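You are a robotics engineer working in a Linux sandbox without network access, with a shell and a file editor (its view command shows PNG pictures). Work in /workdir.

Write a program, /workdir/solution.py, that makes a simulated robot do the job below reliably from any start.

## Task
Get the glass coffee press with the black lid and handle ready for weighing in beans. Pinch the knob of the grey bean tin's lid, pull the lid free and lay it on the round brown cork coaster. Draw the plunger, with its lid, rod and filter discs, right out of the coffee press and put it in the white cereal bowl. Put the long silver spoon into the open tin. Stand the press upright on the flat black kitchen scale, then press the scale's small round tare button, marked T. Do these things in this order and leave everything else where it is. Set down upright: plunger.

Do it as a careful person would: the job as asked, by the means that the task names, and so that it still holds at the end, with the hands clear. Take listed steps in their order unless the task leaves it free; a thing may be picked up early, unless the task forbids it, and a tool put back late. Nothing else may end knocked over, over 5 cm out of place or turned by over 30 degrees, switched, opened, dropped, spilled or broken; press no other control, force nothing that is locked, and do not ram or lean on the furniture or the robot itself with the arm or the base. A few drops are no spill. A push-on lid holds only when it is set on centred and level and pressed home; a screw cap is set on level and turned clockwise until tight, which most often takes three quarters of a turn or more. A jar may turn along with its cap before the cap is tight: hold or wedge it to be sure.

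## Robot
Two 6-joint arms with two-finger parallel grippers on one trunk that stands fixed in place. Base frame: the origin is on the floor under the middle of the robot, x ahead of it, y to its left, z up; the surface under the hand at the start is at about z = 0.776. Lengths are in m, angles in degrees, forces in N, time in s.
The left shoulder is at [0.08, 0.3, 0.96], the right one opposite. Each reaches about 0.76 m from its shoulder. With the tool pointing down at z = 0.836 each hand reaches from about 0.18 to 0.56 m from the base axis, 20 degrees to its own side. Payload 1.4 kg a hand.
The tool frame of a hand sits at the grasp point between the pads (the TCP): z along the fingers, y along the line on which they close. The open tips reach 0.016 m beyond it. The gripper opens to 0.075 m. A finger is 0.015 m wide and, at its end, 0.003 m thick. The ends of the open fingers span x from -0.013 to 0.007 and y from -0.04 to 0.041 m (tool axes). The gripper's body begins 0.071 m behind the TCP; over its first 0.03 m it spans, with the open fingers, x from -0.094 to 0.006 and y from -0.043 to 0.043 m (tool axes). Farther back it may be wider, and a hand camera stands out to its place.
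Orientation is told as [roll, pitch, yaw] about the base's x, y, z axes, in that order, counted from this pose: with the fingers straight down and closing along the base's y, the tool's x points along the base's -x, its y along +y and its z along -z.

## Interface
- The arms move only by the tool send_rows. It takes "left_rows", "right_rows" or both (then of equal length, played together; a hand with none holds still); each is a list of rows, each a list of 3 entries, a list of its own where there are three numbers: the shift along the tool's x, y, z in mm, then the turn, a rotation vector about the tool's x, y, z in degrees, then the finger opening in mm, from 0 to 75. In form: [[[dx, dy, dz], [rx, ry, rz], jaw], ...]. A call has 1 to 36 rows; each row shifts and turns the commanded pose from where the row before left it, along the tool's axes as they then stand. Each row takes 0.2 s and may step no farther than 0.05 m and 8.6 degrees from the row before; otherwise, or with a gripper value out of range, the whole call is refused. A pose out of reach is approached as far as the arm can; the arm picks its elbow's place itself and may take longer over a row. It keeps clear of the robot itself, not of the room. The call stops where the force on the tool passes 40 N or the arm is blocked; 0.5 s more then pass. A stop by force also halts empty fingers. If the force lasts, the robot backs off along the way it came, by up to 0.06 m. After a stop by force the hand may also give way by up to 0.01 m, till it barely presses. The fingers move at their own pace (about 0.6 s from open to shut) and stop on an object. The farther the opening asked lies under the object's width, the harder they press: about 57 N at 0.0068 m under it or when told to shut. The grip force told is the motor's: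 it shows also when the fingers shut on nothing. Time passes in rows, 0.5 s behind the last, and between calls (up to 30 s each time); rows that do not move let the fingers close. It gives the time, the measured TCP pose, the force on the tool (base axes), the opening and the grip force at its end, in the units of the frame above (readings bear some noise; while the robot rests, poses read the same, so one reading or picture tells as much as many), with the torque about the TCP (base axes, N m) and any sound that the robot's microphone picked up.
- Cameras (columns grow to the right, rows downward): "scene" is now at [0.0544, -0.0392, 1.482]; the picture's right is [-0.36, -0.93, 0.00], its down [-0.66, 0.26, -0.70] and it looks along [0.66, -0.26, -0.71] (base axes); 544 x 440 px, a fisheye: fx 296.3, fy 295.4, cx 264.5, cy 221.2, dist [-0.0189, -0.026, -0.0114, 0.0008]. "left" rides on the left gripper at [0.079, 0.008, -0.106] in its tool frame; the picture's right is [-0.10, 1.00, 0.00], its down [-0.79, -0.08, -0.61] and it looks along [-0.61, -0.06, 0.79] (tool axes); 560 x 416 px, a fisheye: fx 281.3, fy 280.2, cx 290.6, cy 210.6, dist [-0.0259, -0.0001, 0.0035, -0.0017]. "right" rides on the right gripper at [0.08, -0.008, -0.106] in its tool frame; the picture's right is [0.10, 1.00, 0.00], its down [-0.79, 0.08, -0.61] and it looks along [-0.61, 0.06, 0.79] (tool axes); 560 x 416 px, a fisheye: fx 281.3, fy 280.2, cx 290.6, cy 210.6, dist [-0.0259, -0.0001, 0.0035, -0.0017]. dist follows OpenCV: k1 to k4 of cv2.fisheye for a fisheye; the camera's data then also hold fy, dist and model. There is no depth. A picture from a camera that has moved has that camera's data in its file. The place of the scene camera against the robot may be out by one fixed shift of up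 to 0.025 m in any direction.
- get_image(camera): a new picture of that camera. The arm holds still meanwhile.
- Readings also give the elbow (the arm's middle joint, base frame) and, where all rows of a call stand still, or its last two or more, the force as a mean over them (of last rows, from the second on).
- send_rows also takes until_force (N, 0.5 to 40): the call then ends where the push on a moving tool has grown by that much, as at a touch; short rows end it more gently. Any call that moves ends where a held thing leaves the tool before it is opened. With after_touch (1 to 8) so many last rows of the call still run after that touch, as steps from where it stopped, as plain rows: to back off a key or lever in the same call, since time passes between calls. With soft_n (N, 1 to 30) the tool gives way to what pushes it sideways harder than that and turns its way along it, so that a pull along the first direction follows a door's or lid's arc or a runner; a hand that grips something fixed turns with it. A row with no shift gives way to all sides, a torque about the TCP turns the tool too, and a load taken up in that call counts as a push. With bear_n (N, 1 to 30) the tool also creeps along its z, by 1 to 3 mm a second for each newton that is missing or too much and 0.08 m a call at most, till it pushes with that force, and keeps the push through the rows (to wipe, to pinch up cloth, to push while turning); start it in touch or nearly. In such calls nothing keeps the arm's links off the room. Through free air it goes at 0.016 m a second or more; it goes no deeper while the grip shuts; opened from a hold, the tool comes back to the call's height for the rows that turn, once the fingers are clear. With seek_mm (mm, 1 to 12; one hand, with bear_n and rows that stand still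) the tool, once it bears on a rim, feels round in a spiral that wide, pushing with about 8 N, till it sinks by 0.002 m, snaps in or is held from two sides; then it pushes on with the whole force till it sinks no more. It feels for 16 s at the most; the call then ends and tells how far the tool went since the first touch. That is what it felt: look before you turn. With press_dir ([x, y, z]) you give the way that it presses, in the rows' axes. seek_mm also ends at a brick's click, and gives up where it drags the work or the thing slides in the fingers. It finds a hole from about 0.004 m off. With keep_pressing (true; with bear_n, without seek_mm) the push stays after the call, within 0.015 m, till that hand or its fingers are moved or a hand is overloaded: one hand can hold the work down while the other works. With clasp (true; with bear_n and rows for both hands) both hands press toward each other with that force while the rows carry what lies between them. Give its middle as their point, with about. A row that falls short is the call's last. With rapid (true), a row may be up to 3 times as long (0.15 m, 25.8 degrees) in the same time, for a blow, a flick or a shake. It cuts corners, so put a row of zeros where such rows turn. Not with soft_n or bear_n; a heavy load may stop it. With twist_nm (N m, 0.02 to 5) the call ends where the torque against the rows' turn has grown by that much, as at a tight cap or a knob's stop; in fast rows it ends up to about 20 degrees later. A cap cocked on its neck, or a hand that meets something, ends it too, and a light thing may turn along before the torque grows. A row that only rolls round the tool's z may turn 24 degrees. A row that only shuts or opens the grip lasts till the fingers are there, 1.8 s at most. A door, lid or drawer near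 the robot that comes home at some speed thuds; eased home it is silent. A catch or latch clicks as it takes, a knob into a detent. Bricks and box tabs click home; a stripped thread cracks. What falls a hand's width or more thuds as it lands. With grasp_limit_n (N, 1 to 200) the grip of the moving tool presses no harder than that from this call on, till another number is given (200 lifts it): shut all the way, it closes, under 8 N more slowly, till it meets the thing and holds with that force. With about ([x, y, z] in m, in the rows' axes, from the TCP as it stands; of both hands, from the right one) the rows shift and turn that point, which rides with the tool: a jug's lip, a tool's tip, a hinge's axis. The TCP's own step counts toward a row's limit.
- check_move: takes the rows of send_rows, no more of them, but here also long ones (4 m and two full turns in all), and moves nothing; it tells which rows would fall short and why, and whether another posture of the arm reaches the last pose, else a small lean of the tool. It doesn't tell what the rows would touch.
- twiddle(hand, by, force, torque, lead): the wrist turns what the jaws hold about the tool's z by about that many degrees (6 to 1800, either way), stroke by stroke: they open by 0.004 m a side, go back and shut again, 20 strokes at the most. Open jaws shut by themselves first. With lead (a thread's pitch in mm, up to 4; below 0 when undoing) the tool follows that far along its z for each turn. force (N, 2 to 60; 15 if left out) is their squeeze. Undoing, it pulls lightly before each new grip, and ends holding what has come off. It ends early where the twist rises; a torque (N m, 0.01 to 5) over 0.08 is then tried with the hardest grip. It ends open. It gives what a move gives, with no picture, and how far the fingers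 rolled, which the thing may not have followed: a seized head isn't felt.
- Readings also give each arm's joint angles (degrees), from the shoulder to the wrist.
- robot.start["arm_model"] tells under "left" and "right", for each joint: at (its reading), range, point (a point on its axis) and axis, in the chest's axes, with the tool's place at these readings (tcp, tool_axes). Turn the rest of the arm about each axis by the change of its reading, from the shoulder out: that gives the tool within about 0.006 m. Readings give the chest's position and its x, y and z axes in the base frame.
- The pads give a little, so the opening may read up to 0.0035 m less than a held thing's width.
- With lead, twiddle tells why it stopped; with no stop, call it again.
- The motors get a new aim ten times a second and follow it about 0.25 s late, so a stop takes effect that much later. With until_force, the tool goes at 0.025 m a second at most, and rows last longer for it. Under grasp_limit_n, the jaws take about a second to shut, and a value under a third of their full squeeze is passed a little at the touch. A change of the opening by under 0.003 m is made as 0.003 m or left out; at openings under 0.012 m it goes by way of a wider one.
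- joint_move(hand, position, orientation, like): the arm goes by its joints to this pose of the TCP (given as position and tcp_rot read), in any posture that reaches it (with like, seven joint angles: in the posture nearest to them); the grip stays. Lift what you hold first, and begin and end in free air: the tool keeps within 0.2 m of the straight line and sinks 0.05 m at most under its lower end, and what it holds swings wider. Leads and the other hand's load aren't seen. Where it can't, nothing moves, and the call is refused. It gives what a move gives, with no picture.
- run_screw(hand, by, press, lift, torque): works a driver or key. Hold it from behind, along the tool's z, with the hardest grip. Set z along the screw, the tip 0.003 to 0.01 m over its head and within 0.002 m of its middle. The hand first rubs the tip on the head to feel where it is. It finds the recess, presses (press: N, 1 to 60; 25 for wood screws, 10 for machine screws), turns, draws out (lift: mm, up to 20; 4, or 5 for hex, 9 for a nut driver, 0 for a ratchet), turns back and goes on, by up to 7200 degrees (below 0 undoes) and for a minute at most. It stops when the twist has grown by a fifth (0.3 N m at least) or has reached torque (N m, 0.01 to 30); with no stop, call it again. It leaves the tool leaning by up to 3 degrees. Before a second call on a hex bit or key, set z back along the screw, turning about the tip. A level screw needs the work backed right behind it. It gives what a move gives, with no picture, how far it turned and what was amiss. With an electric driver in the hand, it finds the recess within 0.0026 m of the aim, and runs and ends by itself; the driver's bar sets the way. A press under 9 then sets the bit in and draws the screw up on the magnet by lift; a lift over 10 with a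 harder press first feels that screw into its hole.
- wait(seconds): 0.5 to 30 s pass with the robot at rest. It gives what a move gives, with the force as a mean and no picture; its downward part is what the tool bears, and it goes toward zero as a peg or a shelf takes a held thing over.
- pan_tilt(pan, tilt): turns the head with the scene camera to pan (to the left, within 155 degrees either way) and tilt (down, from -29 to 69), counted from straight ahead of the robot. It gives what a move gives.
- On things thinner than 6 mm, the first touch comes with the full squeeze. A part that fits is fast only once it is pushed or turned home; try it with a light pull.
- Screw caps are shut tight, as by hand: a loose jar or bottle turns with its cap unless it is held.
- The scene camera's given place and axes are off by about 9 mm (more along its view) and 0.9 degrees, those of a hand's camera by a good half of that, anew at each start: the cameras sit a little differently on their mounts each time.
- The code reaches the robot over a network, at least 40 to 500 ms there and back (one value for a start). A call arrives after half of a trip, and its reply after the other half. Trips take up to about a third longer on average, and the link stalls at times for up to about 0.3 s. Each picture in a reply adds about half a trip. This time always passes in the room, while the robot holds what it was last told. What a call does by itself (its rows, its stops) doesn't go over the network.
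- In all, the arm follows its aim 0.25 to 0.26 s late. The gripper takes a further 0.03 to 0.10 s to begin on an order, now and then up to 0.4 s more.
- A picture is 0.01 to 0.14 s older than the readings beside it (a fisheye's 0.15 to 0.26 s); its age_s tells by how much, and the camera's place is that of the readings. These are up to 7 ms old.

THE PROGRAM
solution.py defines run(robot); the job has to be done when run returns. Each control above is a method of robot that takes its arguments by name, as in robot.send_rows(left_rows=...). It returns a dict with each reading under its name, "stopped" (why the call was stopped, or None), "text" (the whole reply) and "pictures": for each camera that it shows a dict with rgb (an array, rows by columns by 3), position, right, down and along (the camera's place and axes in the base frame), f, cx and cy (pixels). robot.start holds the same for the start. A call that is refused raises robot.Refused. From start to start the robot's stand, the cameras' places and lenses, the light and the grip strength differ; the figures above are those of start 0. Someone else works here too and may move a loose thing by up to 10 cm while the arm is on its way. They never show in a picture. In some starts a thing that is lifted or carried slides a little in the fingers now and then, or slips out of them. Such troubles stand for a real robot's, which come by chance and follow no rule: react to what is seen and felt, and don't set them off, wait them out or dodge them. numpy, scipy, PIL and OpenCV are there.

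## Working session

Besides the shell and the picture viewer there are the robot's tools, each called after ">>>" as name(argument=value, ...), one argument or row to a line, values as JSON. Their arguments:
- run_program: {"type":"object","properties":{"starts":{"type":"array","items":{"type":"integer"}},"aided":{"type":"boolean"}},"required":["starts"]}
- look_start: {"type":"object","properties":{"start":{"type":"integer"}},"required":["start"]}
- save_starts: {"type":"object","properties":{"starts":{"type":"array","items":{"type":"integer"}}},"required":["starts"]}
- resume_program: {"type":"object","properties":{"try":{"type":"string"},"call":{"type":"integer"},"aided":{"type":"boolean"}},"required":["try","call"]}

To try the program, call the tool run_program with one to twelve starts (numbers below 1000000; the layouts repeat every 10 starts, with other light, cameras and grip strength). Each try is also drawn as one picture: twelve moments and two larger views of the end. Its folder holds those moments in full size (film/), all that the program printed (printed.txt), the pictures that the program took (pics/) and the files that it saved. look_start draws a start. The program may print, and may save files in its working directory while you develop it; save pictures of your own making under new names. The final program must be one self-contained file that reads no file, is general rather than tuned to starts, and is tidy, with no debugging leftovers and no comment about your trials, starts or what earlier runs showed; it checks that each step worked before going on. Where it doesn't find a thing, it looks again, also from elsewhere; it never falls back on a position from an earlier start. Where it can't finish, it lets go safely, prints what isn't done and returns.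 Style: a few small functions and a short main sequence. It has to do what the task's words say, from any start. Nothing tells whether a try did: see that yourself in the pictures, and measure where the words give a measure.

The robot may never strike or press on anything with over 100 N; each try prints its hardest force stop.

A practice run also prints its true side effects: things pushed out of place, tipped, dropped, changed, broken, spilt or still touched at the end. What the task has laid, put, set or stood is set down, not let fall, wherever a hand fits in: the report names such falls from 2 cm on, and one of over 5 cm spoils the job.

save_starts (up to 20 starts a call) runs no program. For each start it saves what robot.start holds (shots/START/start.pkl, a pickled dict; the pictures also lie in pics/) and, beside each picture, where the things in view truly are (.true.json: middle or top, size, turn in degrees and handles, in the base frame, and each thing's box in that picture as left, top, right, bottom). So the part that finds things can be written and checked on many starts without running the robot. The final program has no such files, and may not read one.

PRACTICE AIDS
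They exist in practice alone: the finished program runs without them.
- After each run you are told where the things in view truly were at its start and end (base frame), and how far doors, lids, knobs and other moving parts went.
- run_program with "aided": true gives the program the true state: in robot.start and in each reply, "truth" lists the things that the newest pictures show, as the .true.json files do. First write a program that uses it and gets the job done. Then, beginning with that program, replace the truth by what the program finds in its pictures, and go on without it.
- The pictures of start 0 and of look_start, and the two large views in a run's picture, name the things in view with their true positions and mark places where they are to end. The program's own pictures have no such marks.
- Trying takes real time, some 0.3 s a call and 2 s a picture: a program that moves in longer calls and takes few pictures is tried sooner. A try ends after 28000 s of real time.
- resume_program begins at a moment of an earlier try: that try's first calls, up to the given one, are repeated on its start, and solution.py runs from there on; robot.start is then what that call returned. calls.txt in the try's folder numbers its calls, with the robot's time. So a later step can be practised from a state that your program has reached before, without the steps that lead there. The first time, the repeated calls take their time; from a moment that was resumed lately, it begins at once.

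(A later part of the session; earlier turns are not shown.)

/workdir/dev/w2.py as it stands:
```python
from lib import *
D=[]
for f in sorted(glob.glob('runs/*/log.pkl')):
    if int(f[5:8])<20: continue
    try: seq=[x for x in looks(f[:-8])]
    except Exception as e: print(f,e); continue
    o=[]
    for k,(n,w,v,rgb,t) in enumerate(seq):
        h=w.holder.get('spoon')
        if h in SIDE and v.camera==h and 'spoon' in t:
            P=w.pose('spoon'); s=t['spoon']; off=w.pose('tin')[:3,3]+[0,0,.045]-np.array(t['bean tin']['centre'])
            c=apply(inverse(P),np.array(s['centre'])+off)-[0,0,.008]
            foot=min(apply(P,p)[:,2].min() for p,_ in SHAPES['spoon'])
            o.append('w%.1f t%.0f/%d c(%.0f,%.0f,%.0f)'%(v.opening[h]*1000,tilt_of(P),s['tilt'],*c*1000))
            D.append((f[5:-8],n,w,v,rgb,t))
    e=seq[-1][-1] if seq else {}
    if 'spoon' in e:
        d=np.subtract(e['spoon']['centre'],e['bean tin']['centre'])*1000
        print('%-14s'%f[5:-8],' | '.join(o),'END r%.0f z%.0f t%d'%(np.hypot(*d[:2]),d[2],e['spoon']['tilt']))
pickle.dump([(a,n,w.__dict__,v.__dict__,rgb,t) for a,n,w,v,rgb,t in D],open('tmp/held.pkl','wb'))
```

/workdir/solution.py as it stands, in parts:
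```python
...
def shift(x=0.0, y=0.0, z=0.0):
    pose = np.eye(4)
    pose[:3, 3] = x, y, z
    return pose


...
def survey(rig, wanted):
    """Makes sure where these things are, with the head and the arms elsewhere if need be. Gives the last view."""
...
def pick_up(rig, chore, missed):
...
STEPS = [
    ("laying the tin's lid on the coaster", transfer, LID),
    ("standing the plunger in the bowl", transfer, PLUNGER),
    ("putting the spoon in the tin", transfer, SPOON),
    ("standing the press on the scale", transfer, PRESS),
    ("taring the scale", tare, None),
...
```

>>> run_program(
  starts=[405,407,235,503,500,502],
  aided=true,
)

```text
start 405: the program ran to its end; ended at 177 s after 85 calls; force stops 0; side effects: none; picture: runs/065_start405/film.png
truly, at the start (base frame, m): bean tin middle [0.446, 0.091, 0.82], turned -91.0 degrees; plunger middle [0.441, -0.129, 0.899], turned -91.0 degrees; cereal bowl middle [0.467, -0.309, 0.809], turned -91.0 degrees; spoon middle [0.529, 0.219, 0.784], turned -91.0 degrees; coffee press middle [0.441, -0.155, 0.862], turned -91.0 degrees; kitchen scale pan top [0.681, -0.064, 0.793], turned -91.0 degrees; coaster middle [0.364, 0.213, 0.778], turned -91.0 degrees; lid middle [0.446, 0.091, 0.873], turned -91.0 degrees; kettle switch middle [0.57, -0.464, 0.813], turned to 0.0 degrees (shut 0.0, open 14.0); mug middle [0.462, -0.559, 0.823], turned -151.0 degrees; top cutlery unit drawer middle [0.533, -0.454, 0.656], slid to 0.0 (shut 0.0, open 0.437); kettle middle [0.669, -0.477, 0.889], turned -111.0 degrees; kettle base middle [0.68, -0.447, 0.787], turned -111.0 degrees; kettle lid middle [0.68, -0.451, 0.99], turned to -0.0 degrees (shut 0.0, open 82.0); clear plastic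 bag middle [0.558, 0.618, 0.776], its own corners [[0.414, 0.765, 0.777], [0.446, 0.442, 0.777], [0.703, 0.467, 0.778], [0.671, 0.79, 0.777]], 100% lying open; kitchen scale middle [0.663, -0.064, 0.784], turned -91.0 degrees
truly, at the end (base frame, m): bean tin middle [0.446, 0.091, 0.82], turned -91.0 degrees; plunger middle [0.441, -0.129, 0.899], turned -91.0 degrees; cereal bowl middle [0.467, -0.309, 0.809], turned -91.0 degrees; spoon middle [0.478, 0.09, 0.854], turned -175.0 degrees; coffee press middle [0.441, -0.155, 0.862], turned -91.0 degrees; kitchen scale pan top [0.681, -0.064, 0.793], turned -91.0 degrees; kitchen scale tare button middle [0.576, -0.117, 0.794], slid to -0.0 (shut 0.0, open 0.002); mug middle [0.462, -0.559, 0.823], turned -151.0 degrees; mug middle [0.397, -0.746, 0.823], turned -91.0 degrees; lid middle [0.367, 0.214, 0.803], turned -82.0 degrees; coaster middle [0.365, 0.213, 0.778], turned -91.0 degrees; kettle switch middle [0.57, -0.464, 0.813], turned to 0.0 degrees (shut 0.0, open 14.0); clear plastic bag middle [0.558, 0.618, 0.776], its own corners [[0.414, 0.765, 0.777], [0.446, 0.442, 0.777], [0.703, 0.467, 0.778], [0.671, 0.79, 0.777]], 100% lying open; microwave door middle [0.488, -0.839, 0.916], turned to 0.0 degrees (shut 0.0, open 100.0)
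truly, parts that move: kettle switch turns from 0 (shut) to 14 (open) degrees: 0 at the start, 0 to 0 on the way, 0 at the end; top cutlery unit drawer slides from 0 (shut) to 437 (open) mm: 0 at the start, 0 to 0 on the way, 0 at the end; kettle lid turns from 0 (shut) to 82 (open) degrees: -0 at the start, -0 to -0 on the way, -0 at the end; second cutlery unit drawer slides from 0 (shut) to 437 (open) mm: 0 at the start, 0 to 0 on the way, 0 at the end; microwave door turns from 0 (shut) to 100 (open) degrees: 0 at the start, 0 to 0 on the way, 0 at the end; kitchen scale tare button slides from 0 (shut) to 2 (open) mm: -0 at the start, -0 to -0 on the way, -0 at the end

start 407: the program ran to its end; ended at 168 s after 85 calls; force stops 0; side effects: none; picture: runs/065_start407/film.png
truly, at the start (base frame, m): bean tin middle [0.494, 0.117, 0.822], turned -88.0 degrees; plunger middle [0.502, -0.103, 0.901], turned -88.0 degrees; cereal bowl middle [0.538, -0.282, 0.811], turned -88.0 degrees; spoon middle [0.57, 0.25, 0.786], turned -88.0 degrees; coffee press middle [0.503, -0.13, 0.864], turned -88.0 degrees; kitchen scale pan top [0.737, -0.025, 0.795], turned -88.0 degrees; kitchen scale tare button middle [0.635, -0.083, 0.797], slid to -0.0 (shut 0.0, open 0.002); coaster middle [0.405, 0.234, 0.78], turned -88.0 degrees; lid middle [0.494, 0.117, 0.875], turned -88.0 degrees; mug middle [0.546, -0.532, 0.825], turned -148.0 degrees; top cutlery unit drawer middle [0.612, -0.423, 0.658], slid to 0.0 (shut 0.0, open 0.437); kettle middle [0.749, -0.437, 0.891], turned -108.0 degrees; kettle base middle [0.759, -0.407, 0.789], turned -108.0 degrees; kettle lid middle [0.758, -0.411, 0.992], turned to -0.0 degrees (shut 0.0, open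 82.0); clear plastic bag middle [0.576, 0.649, 0.778], its own corners [[0.423, 0.787, 0.78], [0.474, 0.466, 0.779], [0.729, 0.507, 0.78], [0.678, 0.828, 0.779]], 100% lying open; mug middle [0.493, -0.722, 0.825], turned -88.0 degrees
truly, at the end (base frame, m): bean tin middle [0.495, 0.117, 0.822], turned -88.0 degrees; plunger middle [0.502, -0.103, 0.901], turned -88.0 degrees; cereal bowl middle [0.538, -0.282, 0.811], turned -88.0 degrees; spoon middle [0.522, 0.127, 0.855], turned -159.0 degrees; coffee press middle [0.503, -0.13, 0.864], turned -88.0 degrees; kitchen scale pan top [0.737, -0.025, 0.795], turned -88.0 degrees; kitchen scale tare button middle [0.635, -0.083, 0.797], slid to -0.0 (shut 0.0, open 0.002); lid middle [0.406, 0.235, 0.805], turned -68.0 degrees; mug middle [0.493, -0.722, 0.825], turned -88.0 degrees; mug middle [0.546, -0.532, 0.825], turned -148.0 degrees; coaster middle [0.405, 0.234, 0.78], turned -88.0 degrees
truly, parts that move: kitchen scale tare button slides from 0 (shut) to 2 (open) mm: -0 at the start, -0 to -0 on the way, -0 at the end; top cutlery unit drawer slides from 0 (shut) to 437 (open) mm: 0 at the start, 0 to 0 on the way, 0 at the end; kettle lid turns from 0 (shut) to 82 (open) degrees: -0 at the start, -0 to -0 on the way, -0 at the end; second cutlery unit drawer slides from 0 (shut) to 437 (open) mm: 0 at the start, 0 to 0 on the way, 0 at the end

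start 235: the program ran to its end; ended at 212 s after 105 calls; force stops 0; side effects: none; picture: runs/065_start235/film.png
truly, at the start (base frame, m): bean tin middle [0.446, 0.091, 0.81], turned -91.0 degrees; plunger middle [0.441, -0.129, 0.889], turned -91.0 degrees; cereal bowl middle [0.467, -0.309, 0.799], turned -91.0 degrees; spoon middle [0.529, 0.219, 0.774], turned -91.0 degrees; coffee press middle [0.441, -0.155, 0.852], turned -91.0 degrees; kitchen scale pan top [0.681, -0.064, 0.783], turned -91.0 degrees; coaster middle [0.364, 0.213, 0.768], turned -91.0 degrees; lid middle [0.446, 0.091, 0.863], turned -91.0 degrees; kettle switch middle [0.57, -0.464, 0.803], turned to 0.0 degrees (shut 0.0, open 14.0); mug middle [0.462, -0.559, 0.813], turned -151.0 degrees; top cutlery unit drawer middle [0.533, -0.454, 0.646], slid to 0.0 (shut 0.0, open 0.437); kettle middle [0.669, -0.477, 0.879], turned -111.0 degrees; kettle lid middle [0.68, -0.451, 0.98], turned to -0.0 degrees (shut 0.0, open 82.0); kettle base middle [0.68, -0.447, 0.777], turned -111.0 degrees; kitchen scale middle [0.663, -0.064, 0.774], turned -91.0 degrees; clear plastic bag middle [0.558, 0.618, 0.766], its own corners [[0.414, 0.765, 0.767], [0.446, 0.442, 0.767], [0.703, 0.467, 0.768], [0.671, 0.79, 0.767]], 100% lying open
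truly, at the end (base frame, m): bean tin middle [0.446, 0.091, 0.81], turned -91.0 degrees; plunger middle [0.441, -0.129, 0.889], turned -91.0 degrees; cereal bowl middle [0.467, -0.309, 0.799], turned -91.0 degrees; spoon middle [0.463, 0.115, 0.842], turned -129.0 degrees; coffee press middle [0.441, -0.155, 0.852], turned -91.0 degrees; kitchen scale pan top [0.681, -0.064, 0.783], turned -91.0 degrees; kitchen scale tare button middle [0.576, -0.117, 0.784], slid to -0.0 (shut 0.0, open 0.002); mug middle [0.462, -0.559, 0.813], turned -151.0 degrees; mug middle [0.397, -0.746, 0.813], turned -91.0 degrees; lid middle [0.364, 0.213, 0.793], turned -82.0 degrees; coaster middle [0.364, 0.212, 0.768], turned -91.0 degrees; kettle switch middle [0.57, -0.464, 0.803], turned to 0.0 degrees (shut 0.0, open 14.0); microwave door middle [0.488, -0.839, 0.906], turned to 0.0 degrees (shut 0.0, open 100.0); clear plastic bag middle [0.558, 0.618, 0.766], its own corners [[0.414, 0.765, 0.767], [0.446, 0.442, 0.767], [0.703, 0.467, 0.768], [0.671, 0.79, 0.767]], 100% lying open
truly, parts that move: kettle switch turns from 0 (shut) to 14 (open) degrees: 0 at the start, 0 to 0 on the way, 0 at the end; top cutlery unit drawer slides from 0 (shut) to 437 (open) mm: 0 at the start, 0 to 0 on the way, 0 at the end; kettle lid turns from 0 (shut) to 82 (open) degrees: -0 at the start, -0 to -0 on the way, -0 at the end; second cutlery unit drawer slides from 0 (shut) to 437 (open) mm: 0 at the start, 0 to 0 on the way, 0 at the end; microwave door turns from 0 (shut) to 100 (open) degrees: 0 at the start, 0 to 0 on the way, 0 at the end; kitchen scale tare button slides from 0 (shut) to 2 (open) mm: -0 at the start, -0 to -0 on the way, -0 at the end

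start 503: the program ran to its end; ended at 166 s after 85 calls; force stops 0; side effects: none; picture: runs/065_start503/film.png
truly, at the start (base frame, m): bean tin middle [0.472, 0.111, 0.826], turned -96.0 degrees; plunger middle [0.451, -0.108, 0.904], turned -96.0 degrees; cereal bowl middle [0.463, -0.29, 0.815], turned -96.0 degrees; spoon middle [0.564, 0.233, 0.789], turned -96.0 degrees; coffee press middle [0.448, -0.135, 0.867], turned -96.0 degrees; kitchen scale pan top [0.694, -0.062, 0.799], turned -96.0 degrees; kitchen scale tare button middle [0.585, -0.106, 0.8], slid to -0.0 (shut 0.0, open 0.002); coaster middle [0.399, 0.239, 0.784], turned -96.0 degrees; lid middle [0.472, 0.111, 0.879], turned -96.0 degrees; kettle switch middle [0.554, -0.452, 0.819], turned to 0.0 degrees (shut 0.0, open 14.0); mug middle [0.438, -0.539, 0.828], turned -156.0 degrees; top cutlery unit drawer middle [0.517, -0.44, 0.661], slid to 0.0 (shut 0.0, open 0.437); kettle middle [0.651, -0.472, 0.894], turned -116.0 degrees; kettle base middle [0.665, -0.444, 0.792], turned -116.0 degrees; kettle lid middle [0.664, -0.447, 0.995], turned to -0.0 degrees (shut 0.0, open 82.0); kitchen scale middle [0.676, -0.06, 0.79], turned -96.0 degrees
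truly, at the end (base frame, m): bean tin middle [0.474, 0.113, 0.826], turned -97.0 degrees; plunger middle [0.451, -0.108, 0.904], turned -96.0 degrees; cereal bowl middle [0.463, -0.29, 0.815], turned -96.0 degrees; spoon middle [0.503, 0.12, 0.858], turned -157.0 degrees; coffee press middle [0.448, -0.135, 0.867], turned -96.0 degrees; kitchen scale pan top [0.694, -0.062, 0.799], turned -96.0 degrees; kitchen scale tare button middle [0.585, -0.106, 0.8], slid to -0.0 (shut 0.0, open 0.002); mug middle [0.438, -0.539, 0.828], turned -156.0 degrees; mug middle [0.36, -0.72, 0.828], turned -96.0 degrees; kettle switch middle [0.554, -0.452, 0.819], turned to 0.0 degrees (shut 0.0, open 14.0); microwave door middle [0.444, -0.82, 0.922], turned to 0.0 degrees (shut 0.0, open 100.0); lid middle [0.402, 0.239, 0.808], turned -75.0 degrees; coaster middle [0.4, 0.238, 0.784], turned -95.0 degrees; kettle lid middle [0.664, -0.447, 0.995], turned to -0.0 degrees (shut 0.0, open 82.0)
truly, parts that move: kitchen scale tare button slides from 0 (shut) to 2 (open) mm: -0 at the start, -0 to -0 on the way, -0 at the end; kettle switch turns from 0 (shut) to 14 (open) degrees: 0 at the start, 0 to 0 on the way, 0 at the end; top cutlery unit drawer slides from 0 (shut) to 437 (open) mm: 0 at the start, 0 to 0 on the way, 0 at the end; kettle lid turns from 0 (shut) to 82 (open) degrees: -0 at the start, -0 to -0 on the way, -0 at the end; microwave door turns from 0 (shut) to 100 (open) degrees: 0 at the start, 0 to 0 on the way, 0 at the end

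start 500: the program ran to its end; ended at 190 s after 86 calls; force stops 0; side effects: none; picture: runs/065_start500/film.png
truly, at the start (base frame, m): bean tin middle [0.44, 0.135, 0.817], turned -94.0 degrees; plunger middle [0.424, -0.085, 0.895], turned -94.0 degrees; cereal bowl middle [0.441, -0.267, 0.806], turned -94.0 degrees; spoon middle [0.529, 0.259, 0.781], turned -94.0 degrees; coffee press middle [0.422, -0.112, 0.858], turned -94.0 degrees; kitchen scale pan top [0.667, -0.032, 0.79], turned -94.0 degrees; kitchen scale tare button middle [0.559, -0.079, 0.791], slid to -0.0 (shut 0.0, open 0.002); coaster middle [0.363, 0.26, 0.775], turned -94.0 degrees; lid middle [0.44, 0.135, 0.87], turned -94.0 degrees; mug middle [0.424, -0.516, 0.819], turned -154.0 degrees; top cutlery unit drawer middle [0.5, -0.415, 0.653], slid to 0.0 (shut 0.0, open 0.437); kettle middle [0.635, -0.443, 0.886], turned -114.0 degrees; kettle lid middle [0.647, -0.418, 0.986], turned to -0.0 degrees (shut 0.0, open 82.0); kettle base middle [0.648, -0.415, 0.783], turned -114.0 degrees; kitchen scale middle [0.649, -0.031, 0.781], turned -94.0 degrees; second cutlery unit drawer middle [0.5, -0.415, 0.523], slid to 0.0 (shut 0.0, open 0.437)
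truly, at the end (base frame, m): bean tin middle [0.439, 0.133, 0.817], turned -94.0 degrees; plunger middle [0.424, -0.085, 0.895], turned -94.0 degrees; cereal bowl middle [0.441, -0.267, 0.806], turned -94.0 degrees; spoon middle [0.473, 0.141, 0.853], turned -158.0 degrees; coffee press middle [0.422, -0.112, 0.858], turned -94.0 degrees; kitchen scale pan top [0.667, -0.032, 0.79], turned -94.0 degrees; kitchen scale tare button middle [0.559, -0.079, 0.791], slid to -0.0 (shut 0.0, open 0.002); mug middle [0.424, -0.516, 0.819], turned -154.0 degrees; mug middle [0.351, -0.699, 0.819], turned -94.0 degrees; microwave door middle [0.437, -0.796, 0.913], turned to 0.0 degrees (shut 0.0, open 100.0); lid middle [0.366, 0.261, 0.8], turned -84.0 degrees; coaster middle [0.364, 0.26, 0.775], turned -94.0 degrees; kettle switch middle [0.537, -0.426, 0.81], turned to 0.0 degrees (shut 0.0, open 14.0); kettle lid middle [0.647, -0.418, 0.986], turned to -0.0 degrees (shut 0.0, open 82.0)
truly, parts that move: kitchen scale tare button slides from 0 (shut) to 2 (open) mm: -0 at the start, -0 to -0 on the way, -0 at the end; top cutlery unit drawer slides from 0 (shut) to 437 (open) mm: 0 at the start, 0 to 0 on the way, 0 at the end; kettle lid turns from 0 (shut) to 82 (open) degrees: -0 at the start, -0 to -0 on the way, -0 at the end; second cutlery unit drawer slides from 0 (shut) to 437 (open) mm: 0 at the start, 0 to 0 on the way, 0 at the end; microwave door turns from 0 (shut) to 100 (open) degrees: 0 at the start, 0 to 0 on the way, 0 at the end; kettle switch turns from 0 (shut) to 14 (open) degrees: 0 at the start, 0 to 0 on the way, 0 at the end

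start 502: the program ran to its end; ended at 218 s after 107 calls; force stops 0; side effects: none; picture: runs/065_start502/film.png
truly, at the start (base frame, m): bean tin middle [0.252, 0.597, 0.827], turned -4.0 degrees; plunger middle [0.471, 0.58, 0.905], turned -4.0 degrees; cereal bowl middle [0.653, 0.597, 0.816], turned -4.0 degrees; spoon middle [0.129, 0.687, 0.791], turned -4.0 degrees; coffee press middle [0.498, 0.578, 0.869], turned -4.0 degrees; kitchen scale pan top [0.42, 0.823, 0.8], turned -4.0 degrees; kitchen scale tare button middle [0.467, 0.715, 0.801], slid to -0.0 (shut 0.0, open 0.002); lid middle [0.252, 0.597, 0.88], turned -4.0 degrees; coaster middle [0.126, 0.522, 0.785], turned -4.0 degrees; kitchen scale middle [0.418, 0.805, 0.791], turned -4.0 degrees
truly, at the end (base frame, m): bean tin middle [0.252, 0.597, 0.827], turned -4.0 degrees; plunger middle [0.471, 0.58, 0.905], turned -4.0 degrees; cereal bowl middle [0.653, 0.597, 0.816], turned -4.0 degrees; spoon middle [0.26, 0.626, 0.86], turned -92.0 degrees; coffee press middle [0.498, 0.578, 0.869], turned -4.0 degrees; lid middle [0.127, 0.52, 0.81], turned 56.0 degrees; kitchen scale middle [0.418, 0.805, 0.791], turned -4.0 degrees
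truly, parts that move: kitchen scale tare button slides from 0 (shut) to 2 (open) mm: -0 at the start, -0 to -0 on the way, -0 at the end
```

```bash
cd /workdir && for s in 405 407 235 503 500 502; do echo == $s; grep '!!.*stop\|TROUBLE' runs/065_start$s/out.txt; grep -B4 -A2 '\. scoop' runs/065_start$s/out.txt | cut -c1-150; done; sed -i 's/if int(f\[5:8\])<20: continue/if int(f[5:8])<int(sys.argv[1]): continue/' dev/w2.py; python dev/w2.py 64
```

```text
== 405
    . move 57 l 127.9 err [-1  1  4] 0.5 lag [-0.3 -1.6  1.   0.5 -0.2 -0.6] Fz 5.5 w 0.0322 q [  4  30 123 -12  93  89]
    . move 58 l 129.4 err [-2  0  0] 0.4 lag [-0.1 -0.9  0.6 -0.1 -0.  -0.3] Fz 2.8 w 0.0322 q [  4  30 121 -11  93  90]
    . move 59 l 131.0 err [3 0 4] 0.5 lag [ 0.  -0.9  0.3  0.6  0.3  0.1] Fz 1.6 w 0.0322 q [  4  32 121 -12  92  89]
    . bear 60 l 132.3 -2.5 lag [-0.2 -1.6 -0.2 -1.7 -0.3  0.4] Fz 5.4 w 0.0322 q [  3  32 121 -12  92  89]
    . scoop [-2.3, 0.2, 5.4] [ 1.  13.   7.3]
    . set_jaw 61 l 135.5 0 lag [-0.  -1.1 -0.1 -1.3 -0.1  0.4] Fz 2.6 w 0.0024 q [  4  32 121 -12  92  89]
    . set_jaw 62 l 137.0 0 lag [-0.  -1.2 -0.1 -1.3 -0.1  0.3] Fz 3.9 w 0.0018 q [  4  32 121 -12  92  89]
== 407
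    . move 57 l 120.7 err [1 0 5] 0.6 lag [ 0.  -1.2  0.5  0.7 -0.2  0.3] Fz 3.2 w 0.0325 q [ -1  36 112  -6  90  94]
    . move 58 l 121.9 err [-1  0 -2] 0.4 lag [ 0.1 -0.5  0.4 -0.4 -0.1  0.3] Fz 1.8 w 0.0325 q [ -1  37 110  -4  90  95]
    . move 59 l 123.2 err [0 0 3] 0.2 lag [ 0.1 -1.  -0.3  1.2  0.1  0.1] Fz 2.7 w 0.0325 q [ -1  37 110  -5  90  94]
    . bear 60 l 124.4 -2.5 lag [ 0.1 -1.8 -0.8 -1.1 -0.4  0.4] Fz 5.5 w 0.0322 q [ -1  37 110  -5  90  94]
    . scoop [-4.5, 0.5, 5.5] [-0.8 10.6  8.6]
    . set_jaw 61 l 127.7 0 lag [-0.  -1.3 -0.8 -1.  -0.6  0.3] Fz 3.4 w 0.0025 q [ -1  37 110  -5  90  94]
    . set_jaw 62 l 129.2 0 lag [-0.  -1.3 -0.8 -1.  -0.6  0.3] Fz 2.3 w 0.0017 q [ -1  37 110  -5  90  94]
== 235
TROUBLE the spoon isn't where it was
    . move 77 l 167.2 err [ 2 -1  6] 0.7 lag [ 0.  -1.3  0.3  0.7  0.2  0.4] Fz 4.0 w 0.0322 q [ 10  42 107 -10  87  97]
    . move 78 l 168.4 err [-1  1 -1] 0.4 lag [ 0.  -0.7  0.3 -0.1  0.1  0.4] Fz 1.9 w 0.0322 q [  9  42 106  -8  87  97]
    . move 79 l 169.7 err [ 3 -1  5] 0.7 lag [-0.1 -0.9 -0.3  0.5 -0.2  0.2] Fz 2.1 w 0.0322 q [ 10  42 106 -10  87  97]
    . bear 80 l 170.9 -2.5 lag [-0.1 -1.6 -0.9 -2.  -0.6  0.5] Fz 4.5 w 0.0322 q [ 10  43 106 -10  87  97]
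    . scoop [0.7, 0.4, 4.5] [-1.6 12.7  8. ]
    . set_jaw 81 l 173.9 0 lag [-0.1 -1.4 -0.5 -1.5 -0.6  0.5] Fz 3.3 w 0.0026 q [ 10  43 107 -10  87  97]
    . set_jaw 82 l 175.3 0 lag [-0.1 -1.4 -0.5 -1.5 -0.6  0.5] Fz 4.0 w 0.0019 q [ 10  43 107 -10  87  97]
== 503
    . move 57 l 120.1 err [1 1 6] 0.6 lag [-0.4 -1.4  0.4  0.9 -0.6 -0.2] Fz 4.7 w 0.032 q [ -1  38 107   0  85  78]
    . move 58 l 121.3 err [-1  1 -3] 0.6 lag [-0.3 -0.9  0.4 -0.4 -0.1 -0.2] Fz 1.7 w 0.032 q [ -1  39 106   1  85  79]
    . move 59 l 122.6 err [ 3 -2  3] 0.8 lag [-0.1 -0.7 -0.1  0.   0.4 -0. ] Fz 3.2 w 0.032 q [ -1  39 106  -1  85  79]
    . bear 60 l 123.8 -2.5 lag [-0.1 -1.6 -0.7 -1.9 -0.2  0.3] Fz 4.4 w 0.0318 q [ -1  39 106  -1  85  78]
    . scoop [-0.6, 0.7, 4.4] [-1.  13.8  9. ]
    . set_jaw 61 l 126.9 0 lag [-0.2 -1.3 -0.5 -1.5 -0.3  0.3] Fz 4.7 w 0.0025 q [ -1  40 106  -1  85  78]
    . set_jaw 62 l 128.3 0 lag [-0.1 -1.3 -0.5 -1.5 -0.2  0.5] Fz 3.5 w 0.0018 q [  0  40 106  -1  85  79]
== 500
    . move 57 l 135.3 err [0 1 6] 0.3 lag [-0.3 -1.5  0.4  1.2  0.2  0.3] Fz 5.2 w 0.0324 q [ -4  34 118  -6  84  82]
    . move 58 l 136.8 err [-1  1 -2] 0.4 lag [-0.3 -1.   0.5 -0.4  0.1 -0. ] Fz 2.5 w 0.0324 q [ -4  34 117  -5  84  82]
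    . move 59 l 138.3 err [3 0 5] 0.7 lag [-0.3 -0.9 -0.2  0.5 -0.1 -0.3] Fz 2.7 w 0.0324 q [ -4  35 116  -6  84  82]
    . bear 60 l 139.7 -2.5 lag [-0.3 -1.6 -0.8 -1.3 -0.8  0. ] Fz 5.5 w 0.0323 q [ -4  35 116  -6  84  82]
    . scoop [-0.9, 0.6, 5.5] [ 0.6 13.3  8.9]
    . set_jaw 61 l 143.6 0 lag [-0.3 -1.1 -0.5 -1.  -0.5  0.3] Fz 3.0 w 0.0024 q [ -4  35 117  -6  85  82]
    . set_jaw 62 l 145.2 0 lag [-0.3 -1.2 -0.4 -1.  -0.5  0.4] Fz 4.4 w 0.0017 q [ -4  35 117  -6  85  82]
== 502
TROUBLE the spoon isn't where it was
    . move 79 l 171.7 err [-4  6 12] 1.9 lag [-0.9 -1.9  0.3  0.2 -1.1 -0.2] Fz 6.5 w 0.032 q [-100   30  124   -4   71   76]
    . move 80 l 173.2 err [ 0  0 -1] 0.1 lag [-0.   0.8 -0.4 -0.4 -0.5  0.1] Fz -3.1 w 0.032 q [-101   29  125   -4   71   76]
    . move 81 l 174.4 err [-1  1  4] 0.6 lag [ 0.1 -1.2 -0.3  0.4 -0.4  0. ] Fz 4.0 w 0.032 q [-101   29  125   -5   71   76]
    . bear 82 l 175.6 -2.5 lag [-0.  -1.7 -0.9 -1.1 -1.7  0.4] Fz 5.9 w 0.0316 q [-101   29  125   -5   71   76]
    . scoop [-0.1, -1.9, 5.9] [ 3.8 13.  16.7]
    . set_jaw 83 l 178.9 0 lag [-0.1 -1.2 -0.6 -1.3 -1.   0.3] Fz 4.5 w 0.0024 q [-101   30  125   -6   71   76]
    . set_jaw 84 l 180.3 0 lag [-0.2 -1.2 -0.7 -1.2 -1.1  0.1] Fz 3.5 w 0.0017 q [-101   30  125   -5   71   76]
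064_start235   w1.9 t55/52 c(2,5,4) | w1.9 t64/64 c(2,3,1) END r28 z31 t48
064_start405   w2.1 t54/51 c(8,3,4) | w2.1 t64/64 c(10,2,3) END r27 z31 t50
064_start407   w2.0 t55/52 c(8,4,3) | w2.0 t60/59 c(8,0,2) END r28 z31 t48
064_start501   w1.9 t54/52 c(0,2,1) | w1.9 t64/63 c(2,1,-1) END r28 z32 t49
064_start502   w1.7 t53/51 c(1,4,-1) | w1.7 t63/63 c(-2,-2,-1) END r27 z31 t47
064_start503    END r153 z-37 t0
065_start235   w1.9 t56/53 c(3,2,2) | w1.9 t64/63 c(1,2,1) END r29 z32 t49
065_start405   w1.8 t56/53 c(-2,0,0) | w1.8 t76/75 c(-1,-1,1) END r32 z34 t51
065_start407   w1.7 t56/53 c(-2,1,-0) | w1.7 t64/63 c(-3,-1,2) END r29 z33 t48
065_start500   w1.6 t56/54 c(-1,3,2) | w1.7 t75/75 c(-2,2,0) END r35 z36 t55
065_start502   w1.7 t53/51 c(2,7,-0) | w1.7 t64/63 c(-4,1,0) END r30 z33 t48
065_start503   w1.8 t55/53 c(3,3,1) | w1.8 t63/63 c(5,2,-0) END r30 z32 t51
```

```bash
cd /workdir && cat > dev/force_block.py <<'E'
def _step(rig,chore,missed):
    survey(rig,[chore.thing,chore.place]); pick_up(rig,chore,missed)
    p,s,g=rig.origin; rig.origin=p,shift(0,0.012)@s,g
def persist(rig,step,chore):
    _step(rig,chore,[]); return 'forced'
STEPS[:]=[STEPS[1]]
E
cat src/p*.py dev/debug.py dev/force_block.py > solution.py
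```

```text
(no output)
```

>>> run_program(
  starts=[405,404],
  aided=true,
)

```text
start 405: the program ran to its end; ended at 107 s after 51 calls; force stops 0; side effects: none; picture: runs/066_start405/film.png
truly, at the start (base frame, m): bean tin middle [0.446, 0.091, 0.82], turned -91.0 degrees; plunger middle [0.441, -0.129, 0.899], turned -91.0 degrees; cereal bowl middle [0.467, -0.309, 0.809], turned -91.0 degrees; spoon middle [0.529, 0.219, 0.784], turned -91.0 degrees; coffee press middle [0.441, -0.155, 0.862], turned -91.0 degrees; kitchen scale pan top [0.681, -0.064, 0.793], turned -91.0 degrees; coaster middle [0.364, 0.213, 0.778], turned -91.0 degrees; lid middle [0.446, 0.091, 0.873], turned -91.0 degrees; kettle switch middle [0.57, -0.464, 0.813], turned to 0.0 degrees (shut 0.0, open 14.0); mug middle [0.462, -0.559, 0.823], turned -151.0 degrees; top cutlery unit drawer middle [0.533, -0.454, 0.656], slid to 0.0 (shut 0.0, open 0.437); kettle middle [0.669, -0.477, 0.889], turned -111.0 degrees; kettle base middle [0.68, -0.447, 0.787], turned -111.0 degrees; kettle lid middle [0.68, -0.451, 0.99], turned to -0.0 degrees (shut 0.0, open 82.0); clear plastic bag middle [0.558, 0.618, 0.776], its own corners [[0.414, 0.765, 0.777], [0.446, 0.442, 0.777], [0.703, 0.467, 0.778], [0.671, 0.79, 0.777]], 100% lying open; kitchen scale middle [0.663, -0.064, 0.784], turned -91.0 degrees
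truly, at the end (base frame, m): bean tin middle [0.446, 0.091, 0.82], turned -91.0 degrees; plunger middle [0.452, -0.126, 0.917], turned -89.0 degrees; cereal bowl middle [0.467, -0.309, 0.809], turned -91.0 degrees; spoon middle [0.529, 0.219, 0.784], turned -91.0 degrees; coffee press middle [0.444, -0.157, 0.862], turned -89.0 degrees; kitchen scale pan top [0.681, -0.064, 0.793], turned -91.0 degrees; mug middle [0.462, -0.559, 0.823], turned -151.0 degrees; mug middle [0.397, -0.746, 0.823], turned -91.0 degrees; coaster middle [0.364, 0.213, 0.778], turned -91.0 degrees; kettle switch middle [0.57, -0.464, 0.813], turned to 0.0 degrees (shut 0.0, open 14.0); clear plastic bag middle [0.558, 0.618, 0.776], its own corners [[0.414, 0.765, 0.777], [0.446, 0.442, 0.777], [0.703, 0.467, 0.778], [0.671, 0.79, 0.777]], 100% lying open; microwave door middle [0.488, -0.839, 0.916], turned to 0.0 degrees (shut 0.0, open 100.0)
truly, parts that move: kettle switch turns from 0 (shut) to 14 (open) degrees: 0 at the start, 0 to 0 on the way, 0 at the end; top cutlery unit drawer slides from 0 (shut) to 437 (open) mm: 0 at the start, 0 to 0 on the way, 0 at the end; kettle lid turns from 0 (shut) to 82 (open) degrees: -0 at the start, -0 to -0 on the way, -0 at the end; second cutlery unit drawer slides from 0 (shut) to 437 (open) mm: 0 at the start, 0 to 0 on the way, 0 at the end; microwave door turns from 0 (shut) to 100 (open) degrees: 0 at the start, 0 to 0 on the way, 0 at the end

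start 404: the program ran to its end; ended at 105 s after 53 calls; force stops 0; side effects: none; picture: runs/066_start404/film.png
truly, at the start (base frame, m): bean tin middle [0.493, 0.105, 0.814], turned -90.0 degrees; plunger middle [0.494, -0.115, 0.892], turned -90.0 degrees; cereal bowl middle [0.525, -0.295, 0.803], turned -90.0 degrees; spoon middle [0.573, 0.236, 0.778], turned -90.0 degrees; coffee press middle [0.494, -0.142, 0.855], turned -90.0 degrees; kitchen scale pan top [0.732, -0.044, 0.787], turned -90.0 degrees; kitchen scale tare button middle [0.628, -0.099, 0.788], slid to -0.0 (shut 0.0, open 0.002); coaster middle [0.408, 0.225, 0.772], turned -90.0 degrees; lid middle [0.493, 0.105, 0.867], turned -90.0 degrees; mug middle [0.526, -0.545, 0.816], turned -150.0 degrees; top cutlery unit drawer middle [0.594, -0.438, 0.65], slid to 0.0 (shut 0.0, open 0.437); kettle middle [0.731, -0.457, 0.883], turned -110.0 degrees; kettle lid middle [0.741, -0.43, 0.984], turned to -0.0 degrees (shut 0.0, open 82.0); kettle base middle [0.741, -0.427, 0.78], turned -110.0 degrees; clear plastic bag middle [0.591, 0.635, 0.77], its own corners [[0.443, 0.778, 0.771], [0.484, 0.455, 0.77], [0.74, 0.488, 0.772], [0.699, 0.81, 0.771]], 100% lying open; kitchen scale middle [0.714, -0.044, 0.778], turned -90.0 degrees
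truly, at the end (base frame, m): bean tin middle [0.493, 0.105, 0.814], turned -90.0 degrees; plunger middle [0.483, -0.005, 0.87], turned -89.0 degrees; cereal bowl middle [0.525, -0.295, 0.803], turned -90.0 degrees; spoon middle [0.573, 0.236, 0.778], turned -90.0 degrees; coffee press middle [0.494, -0.141, 0.855], turned -90.0 degrees; kitchen scale pan top [0.732, -0.044, 0.787], turned -90.0 degrees; kitchen scale tare button middle [0.628, -0.099, 0.788], slid to -0.0 (shut 0.0, open 0.002); mug middle [0.526, -0.545, 0.816], turned -150.0 degrees; mug middle [0.466, -0.733, 0.816], turned -90.0 degrees
truly, parts that move: kitchen scale tare button slides from 0 (shut) to 2 (open) mm: -0 at the start, -0 to -0 on the way, -0 at the end; top cutlery unit drawer slides from 0 (shut) to 437 (open) mm: 0 at the start, 0 to 0 on the way, 0 at the end; kettle lid turns from 0 (shut) to 82 (open) degrees: -0 at the start, -0 to -0 on the way, -0 at the end; kettle switch turns from 0 (shut) to 14 (open) degrees: 0 at the start, 0 to 0 on the way, 0 at the end
```

```bash
cd /workdir && for s in 405 404; do grep -v 'look\|search\|set_jaw\|locate' runs/066_start$s/out.txt | cut -c1-140 | tail -28; done; python - <<'E'
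import cv2,glob
ims=[cv2.imread(sorted(glob.glob(f'runs/066_start{s}/film/*'))[-1]) for s in (405,404)]
print(sorted(glob.glob('runs/066_start405/film/*'))[-3:],ims[0].shape)
cv2.imwrite('tmp/m.png',cv2.hconcat(ims))
E
```

```text
    . move 2 r 4.8 err [0 1 1] 0.4 lag [ 0.2  1.  -0.4  0.2  0.3  0.4] Fz -2.3 w 0.0749 q [ 0 15 73 80 90  0]
  grip cost plunger 0.05 right
GRIP plunger right z [-0.41  0.71 -0.57] turn 0.0 cpu 12
    . reach 11 r 32.8 err [-1  0  2] 0.5 lag [-0.   0.2 -0.4  0.5  0.3  0.1] Fz 0.5 w 0.0598 q [ 23 -31 123  33  85  -4]
    . reach 13 r 36.8 err [ 0  0 -1] 0.5 lag [ 0.3 -0.4  0.3  0.8 -0.1 -0.1] Fz -1.2 w 0.0598 q [ 22 -11 122  16  86  -3]
    . move 15 r 39.8 err [-1  0 -2] 0.4 lag [-0.2 -0.4  0.4  0.9 -0.4 -0.3] Fz -0.5 w 0.0598 q [ 23  -2 121   8  87  -3]
    . settle 15 r 39.8 err [-1  0 -2] 0.4 lag [-0.2 -0.4  0.4  0.9 -0.4 -0.3] Fz -0.5 w 0.0598 q [ 23  -2 121   8  87  -3]
    . bear 18 r 46.1 1.3 lag [-0.2  0.1  0.3  1.6 -0.   0.1] Fz -1.9 w 0.0297 q [ 23  -2 120   8  87  -2]
    . move 19 r 53.1 err [ 0 -1 -2] 0.1 lag [-0.3 -0.5  1.7  0.1 -0.3  0.2] Fz -4.7 w 0.0297 q [23  2 75 49 87 -2]
Not done (forced): standing the plunger in the bowl
    . reach 22 r 56.7 err [-1  0 -1] 0.3 lag [ 0.2 -0.3  1.1  0.7  0.2  0.2] Fz -5.2 w 0.0297 q [22  5 71 51 87 -3]
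    . move 25 r 59.0 err [1 1 0] 0.1 lag [ 0.3  0.4 -0.   1.7  0.5  0.3] Fz 2.6 w 0.0297 q [22  6 71 51 86 -4]
    . move 26 r 61.4 err [0 0 8] 1.4 lag [ 0.2  0.3 -0.2  1.2  0.3  0.2] Fz 3.2 w 0.0297 q [22  1 83 42 86 -4]
    . move 27 r 63.9 err [ 6  4 41] 7.8 lag [ 0.2 -1.5 -1.3 -2.4 -0.2  0.4] Fz 7.1 w 0.0297 q [22 -2 91 30 86 -3]
    . move 28 r 66.7 err [ 1 -2 -1] 0.4 lag [ 0.  -0.1  0.9  0.6 -0.1  0.1] Fz -4.4 w 0.0297 q [22  5 71 51 86 -4]
    . reach 30 r 69.8 err [ 0  0 -3] 0.2 lag [ 0.2 -0.3  1.6  0.2  0.4  0.2] Fz -4.4 w 0.0297 q [22  5 72 50 86 -4]
    . move 33 r 73.1 err [-1  0 -1] 0.5 lag [ 0.   1.   0.   2.1 -0.1 -0.3] Fz 2.8 w 0.0297 q [22  1 79 43 85 -3]
    . move 34 r 75.5 err [-1  0  0] 0.2 lag [-0.2  0.7  0.3  1.8 -0.3 -0.1] Fz 2.8 w 0.0297 q [22 -2 90 35 86 -3]
    . move 35 r 77.9 err [0 0 0] 0.2 lag [ 0.   0.9  0.1  1.7 -0.1  0.6] Fz 0.5 w 0.0297 q [22 -3 99 27 86 -3]
    . move 36 r 80.2 err [-1  0  0] 0.1 lag [ 0.1  0.9  0.1  1.8 -0.1  0.4] Fz 1.2 w 0.0297 q [ 22  -4 107  20  86  -3]
    . move 37 r 82.4 err [-1  0  0] 0.5 lag [-0.  -0.3  0.5  1.2 -0.5  0.2] Fz 0.7 w 0.0297 q [ 22  -4 114  12  86  -3]
    . move 38 r 84.7 err [2 2 7] 1.2 lag [ 0.1 -0.5 -0.5  1.4 -0.6  0.2] Fz 2.7 w 0.0297 q [ 22  -2 120   4  85  -3]
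    . settle 41 r 88.1 err [3 2 6] 1.5 lag [ 0.1 -1.4 -0.9 -2.  -1.4  0.7] Fz 5.0 w 0.0297 q [ 22  -2 120   3  85  -3]
    . move 42 r 90.3 err [ 7  5 22] 4.2 lag [ 0.1 -1.4 -1.  -0.2 -1.   0.8] Fz 4.4 w 0.0297 q [ 22  -2 122  -1  85  -3]
    . bear 43 r 91.4 0.0 lag [ 0.2 -1.8 -1.3 -1.7 -0.9  0.8] Fz 6.8 w 0.0297 q [ 22  -2 122  -1  85  -3]
    . move 48 r 100.3 err [ 0 -1  1] 0.2 lag [-0.   0.5 -0.5 -0.4  0.1  0. ] Fz 0.5 w 0.0598 q [ 21 -12 126   5  84  -4]
  released lid(-2,9,0) plunger(-2,2,-19 t0/3) press(-7,6,0 y-1) scale(-1,9,0 y0) tin(-1,10,0) coaster(-4,11,0) bowl(-2,2,0)
END cpu 16
    . reach 11 r 31.5 err [-1  0  1] 0.3 lag [-0.1 -0.  -0.3  0.6  0.5  0.1] Fz 0.7 w 0.0601 q [ 17 -15 115  25  79  -8]
    . reach 13 r 34.6 err [ 0 -1 -2] 0.1 lag [-0.3 -0.6  0.2 -0.1 -0.4 -0.5] Fz 1.5 w 0.0601 q [ 20  -3 117   8  80  -6]
    . move 15 r 37.4 err [ 0  0 -2] 0.3 lag [-0.3 -0.4  0.5  0.6 -0.3 -0.2] Fz -0.7 w 0.0601 q [ 21   6 114   3  82  -4]
    . settle 15 r 37.4 err [ 0  0 -2] 0.3 lag [-0.3 -0.4  0.5  0.6 -0.3 -0.2] Fz -0.7 w 0.0601 q [ 21   6 114   3  82  -4]
    . bear 18 r 43.2 1.3 lag [-0.2 -0.   0.9  1.2 -0.2 -0.2] Fz -0.9 w 0.0296 q [ 21   6 114   2  82  -4]
    . move 19 r 50.0 err [ 0  0 -1] 0.2 lag [-0.3 -0.   0.8  0.8 -0.2 -0.1] Fz -4.2 w 0.0296 q [21  9 69 44 82 -4]
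Not done (forced): standing the plunger in the bowl
    . reach 22 r 53.3 err [ 0 -1 -1] 0.4 lag [ 0.2 -0.1  0.8  1.1  0.3  0.1] Fz -5.2 w 0.0296 q [21 13 63 46 82 -5]
    . move 25 r 55.1 err [ 1  0 -1] 0.1 lag [ 0.2  1.2 -0.1  1.7  0.4  0.1] Fz 2.7 w 0.0296 q [20 13 64 45 81 -5]
    . move 26 r 57.3 err [0 1 8] 1.4 lag [ 0.1  0.6 -0.5  1.3  0.4 -0.1] Fz 5.8 w 0.0296 q [21  9 76 36 81 -5]
    . move 27 r 59.7 err [ 6  3 39] 7.1 lag [ 0.1 -1.3 -1.4 -1.7 -0.4  0.3] Fz 5.0 w 0.0296 q [20  5 85 25 81 -5]
    . move 28 r 62.3 err [ 0 -1 -2] 0.5 lag [-0.  -0.2  1.3  0.6 -0.1 -0. ] Fz -5.1 w 0.0296 q [21 12 65 45 82 -6]
    . reach 30 r 65.5 err [ 0 -1 -2] 0.4 lag [0.1 0.  0.8 1.  0.3 0.1] Fz -7.6 w 0.0296 q [20 12 64 45 81 -5]
    . move 33 r 68.3 err [1 0 0] 0.1 lag [ 0.2  1.3 -0.3  1.9  0.5 -0.3] Fz 2.8 w 0.0296 q [20  9 72 38 81 -5]
    . move 34 r 70.5 err [1 0 8] 1.3 lag [ 0.1  0.7 -0.5  1.4  0.4 -0.1] Fz 4.1 w 0.0296 q [20  6 82 29 81 -5]
    . move 35 r 72.8 err [ 5  4 40] 7.0 lag [ 0.1 -1.  -1.6 -1.5 -0.3  0.4] Fz 5.1 w 0.0296 q [20  3 90 18 80 -4]
    . move 36 r 75.4 err [ 0 -1 -2] 0.3 lag [-0.1 -0.5  1.6  0.2 -0.2  0. ] Fz -6.3 w 0.0296 q [20  8 73 37 81 -5]
      route room 21/43 obst 24 up 0.00 0.13 cpu 0.7
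    . reach 38 r 82.4 err [-1  0 -4] 0.3 lag [-0.1 -0.2  0.9  1.  -0.2 -0.1] Fz -1.5 w 0.0296 q [36 12 97  8 95  4]
    . move 41 r 84.3 err [ 1 -1 -1] 0.2 lag [ 0.1  1.2  0.   1.9  0.2 -0.4] Fz 0.5 w 0.0296 q [36 11 99  6 94  4]
    . move 42 r 86.1 err [0 1 0] 0.1 lag [-0.1 -0.  -0.1  1.9  0.  -0.4] Fz 1.1 w 0.0296 q [ 36  12 105  -1  94   4]
    . move 43 r 88.3 err [0 0 0] 0.1 lag [ 0.  -0.2  0.1  1.8 -0.1 -0.4] Fz -0.4 w 0.0296 q [ 36  14 110  -8  94   4]
    . settle 43 r 88.3 err [0 0 0] 0.1 lag [ 0.  -0.2  0.1  1.8 -0.1 -0.4] Fz -0.4 w 0.0296 q [ 36  14 110  -8  94   4]
    . move 44 r 89.7 err [1 1 5] 1.0 lag [-0.  -0.4 -0.2  1.4 -0.2 -0.2] Fz 0.9 w 0.0296 q [ 36  15 112 -12  95   4]
    . bear 45 r 90.7 0.0 lag [ 0.  -0.9 -0.3 -0.5 -0.1 -0.2] Fz 1.1 w 0.0296 q [ 36  15 112 -12  95   5]
    . move 50 r 99.2 err [ 0 -1 -1] 0.4 lag [-0.3  0.7 -0.7 -0.1 -0.3 -0.5] Fz 0.4 w 0.0601 q [ 37   6 118  -9  95   4]
  released lid(8,6,-2) plunger(11,1,-2) press(7,1,-1 y0) scale(9,5,-2 y0) tin(8,7,-2) coaster(6,8,-2) bowl(6,-2,-2)
END cpu 17
['runs/066_start405/film/09_90s.png', 'runs/066_start405/film/10_96s.png', 'runs/066_start405/film/11_107s.png'] (400, 640, 3)
```

View /workdir/tmp/m.png

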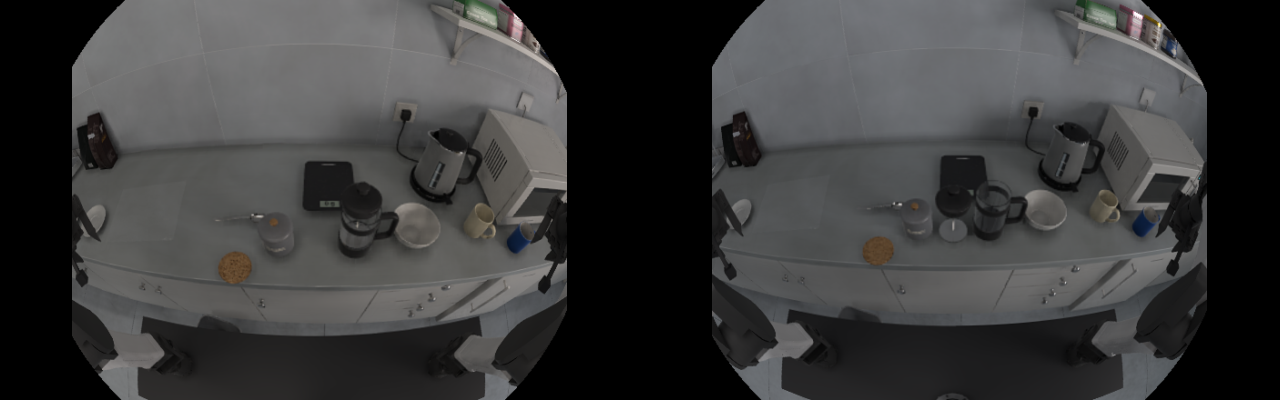

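```bash
cd /workdir && cat src/p*.py > solution.py && cp solution.py tmp/solution_v4.py && cp -r src tmp/src_v4 && awk 'length>120' solution.py; grep -n 'truth\|open(\|pickle' solution.py; wc -l solution.py
```

```text
1423 solution.py
```

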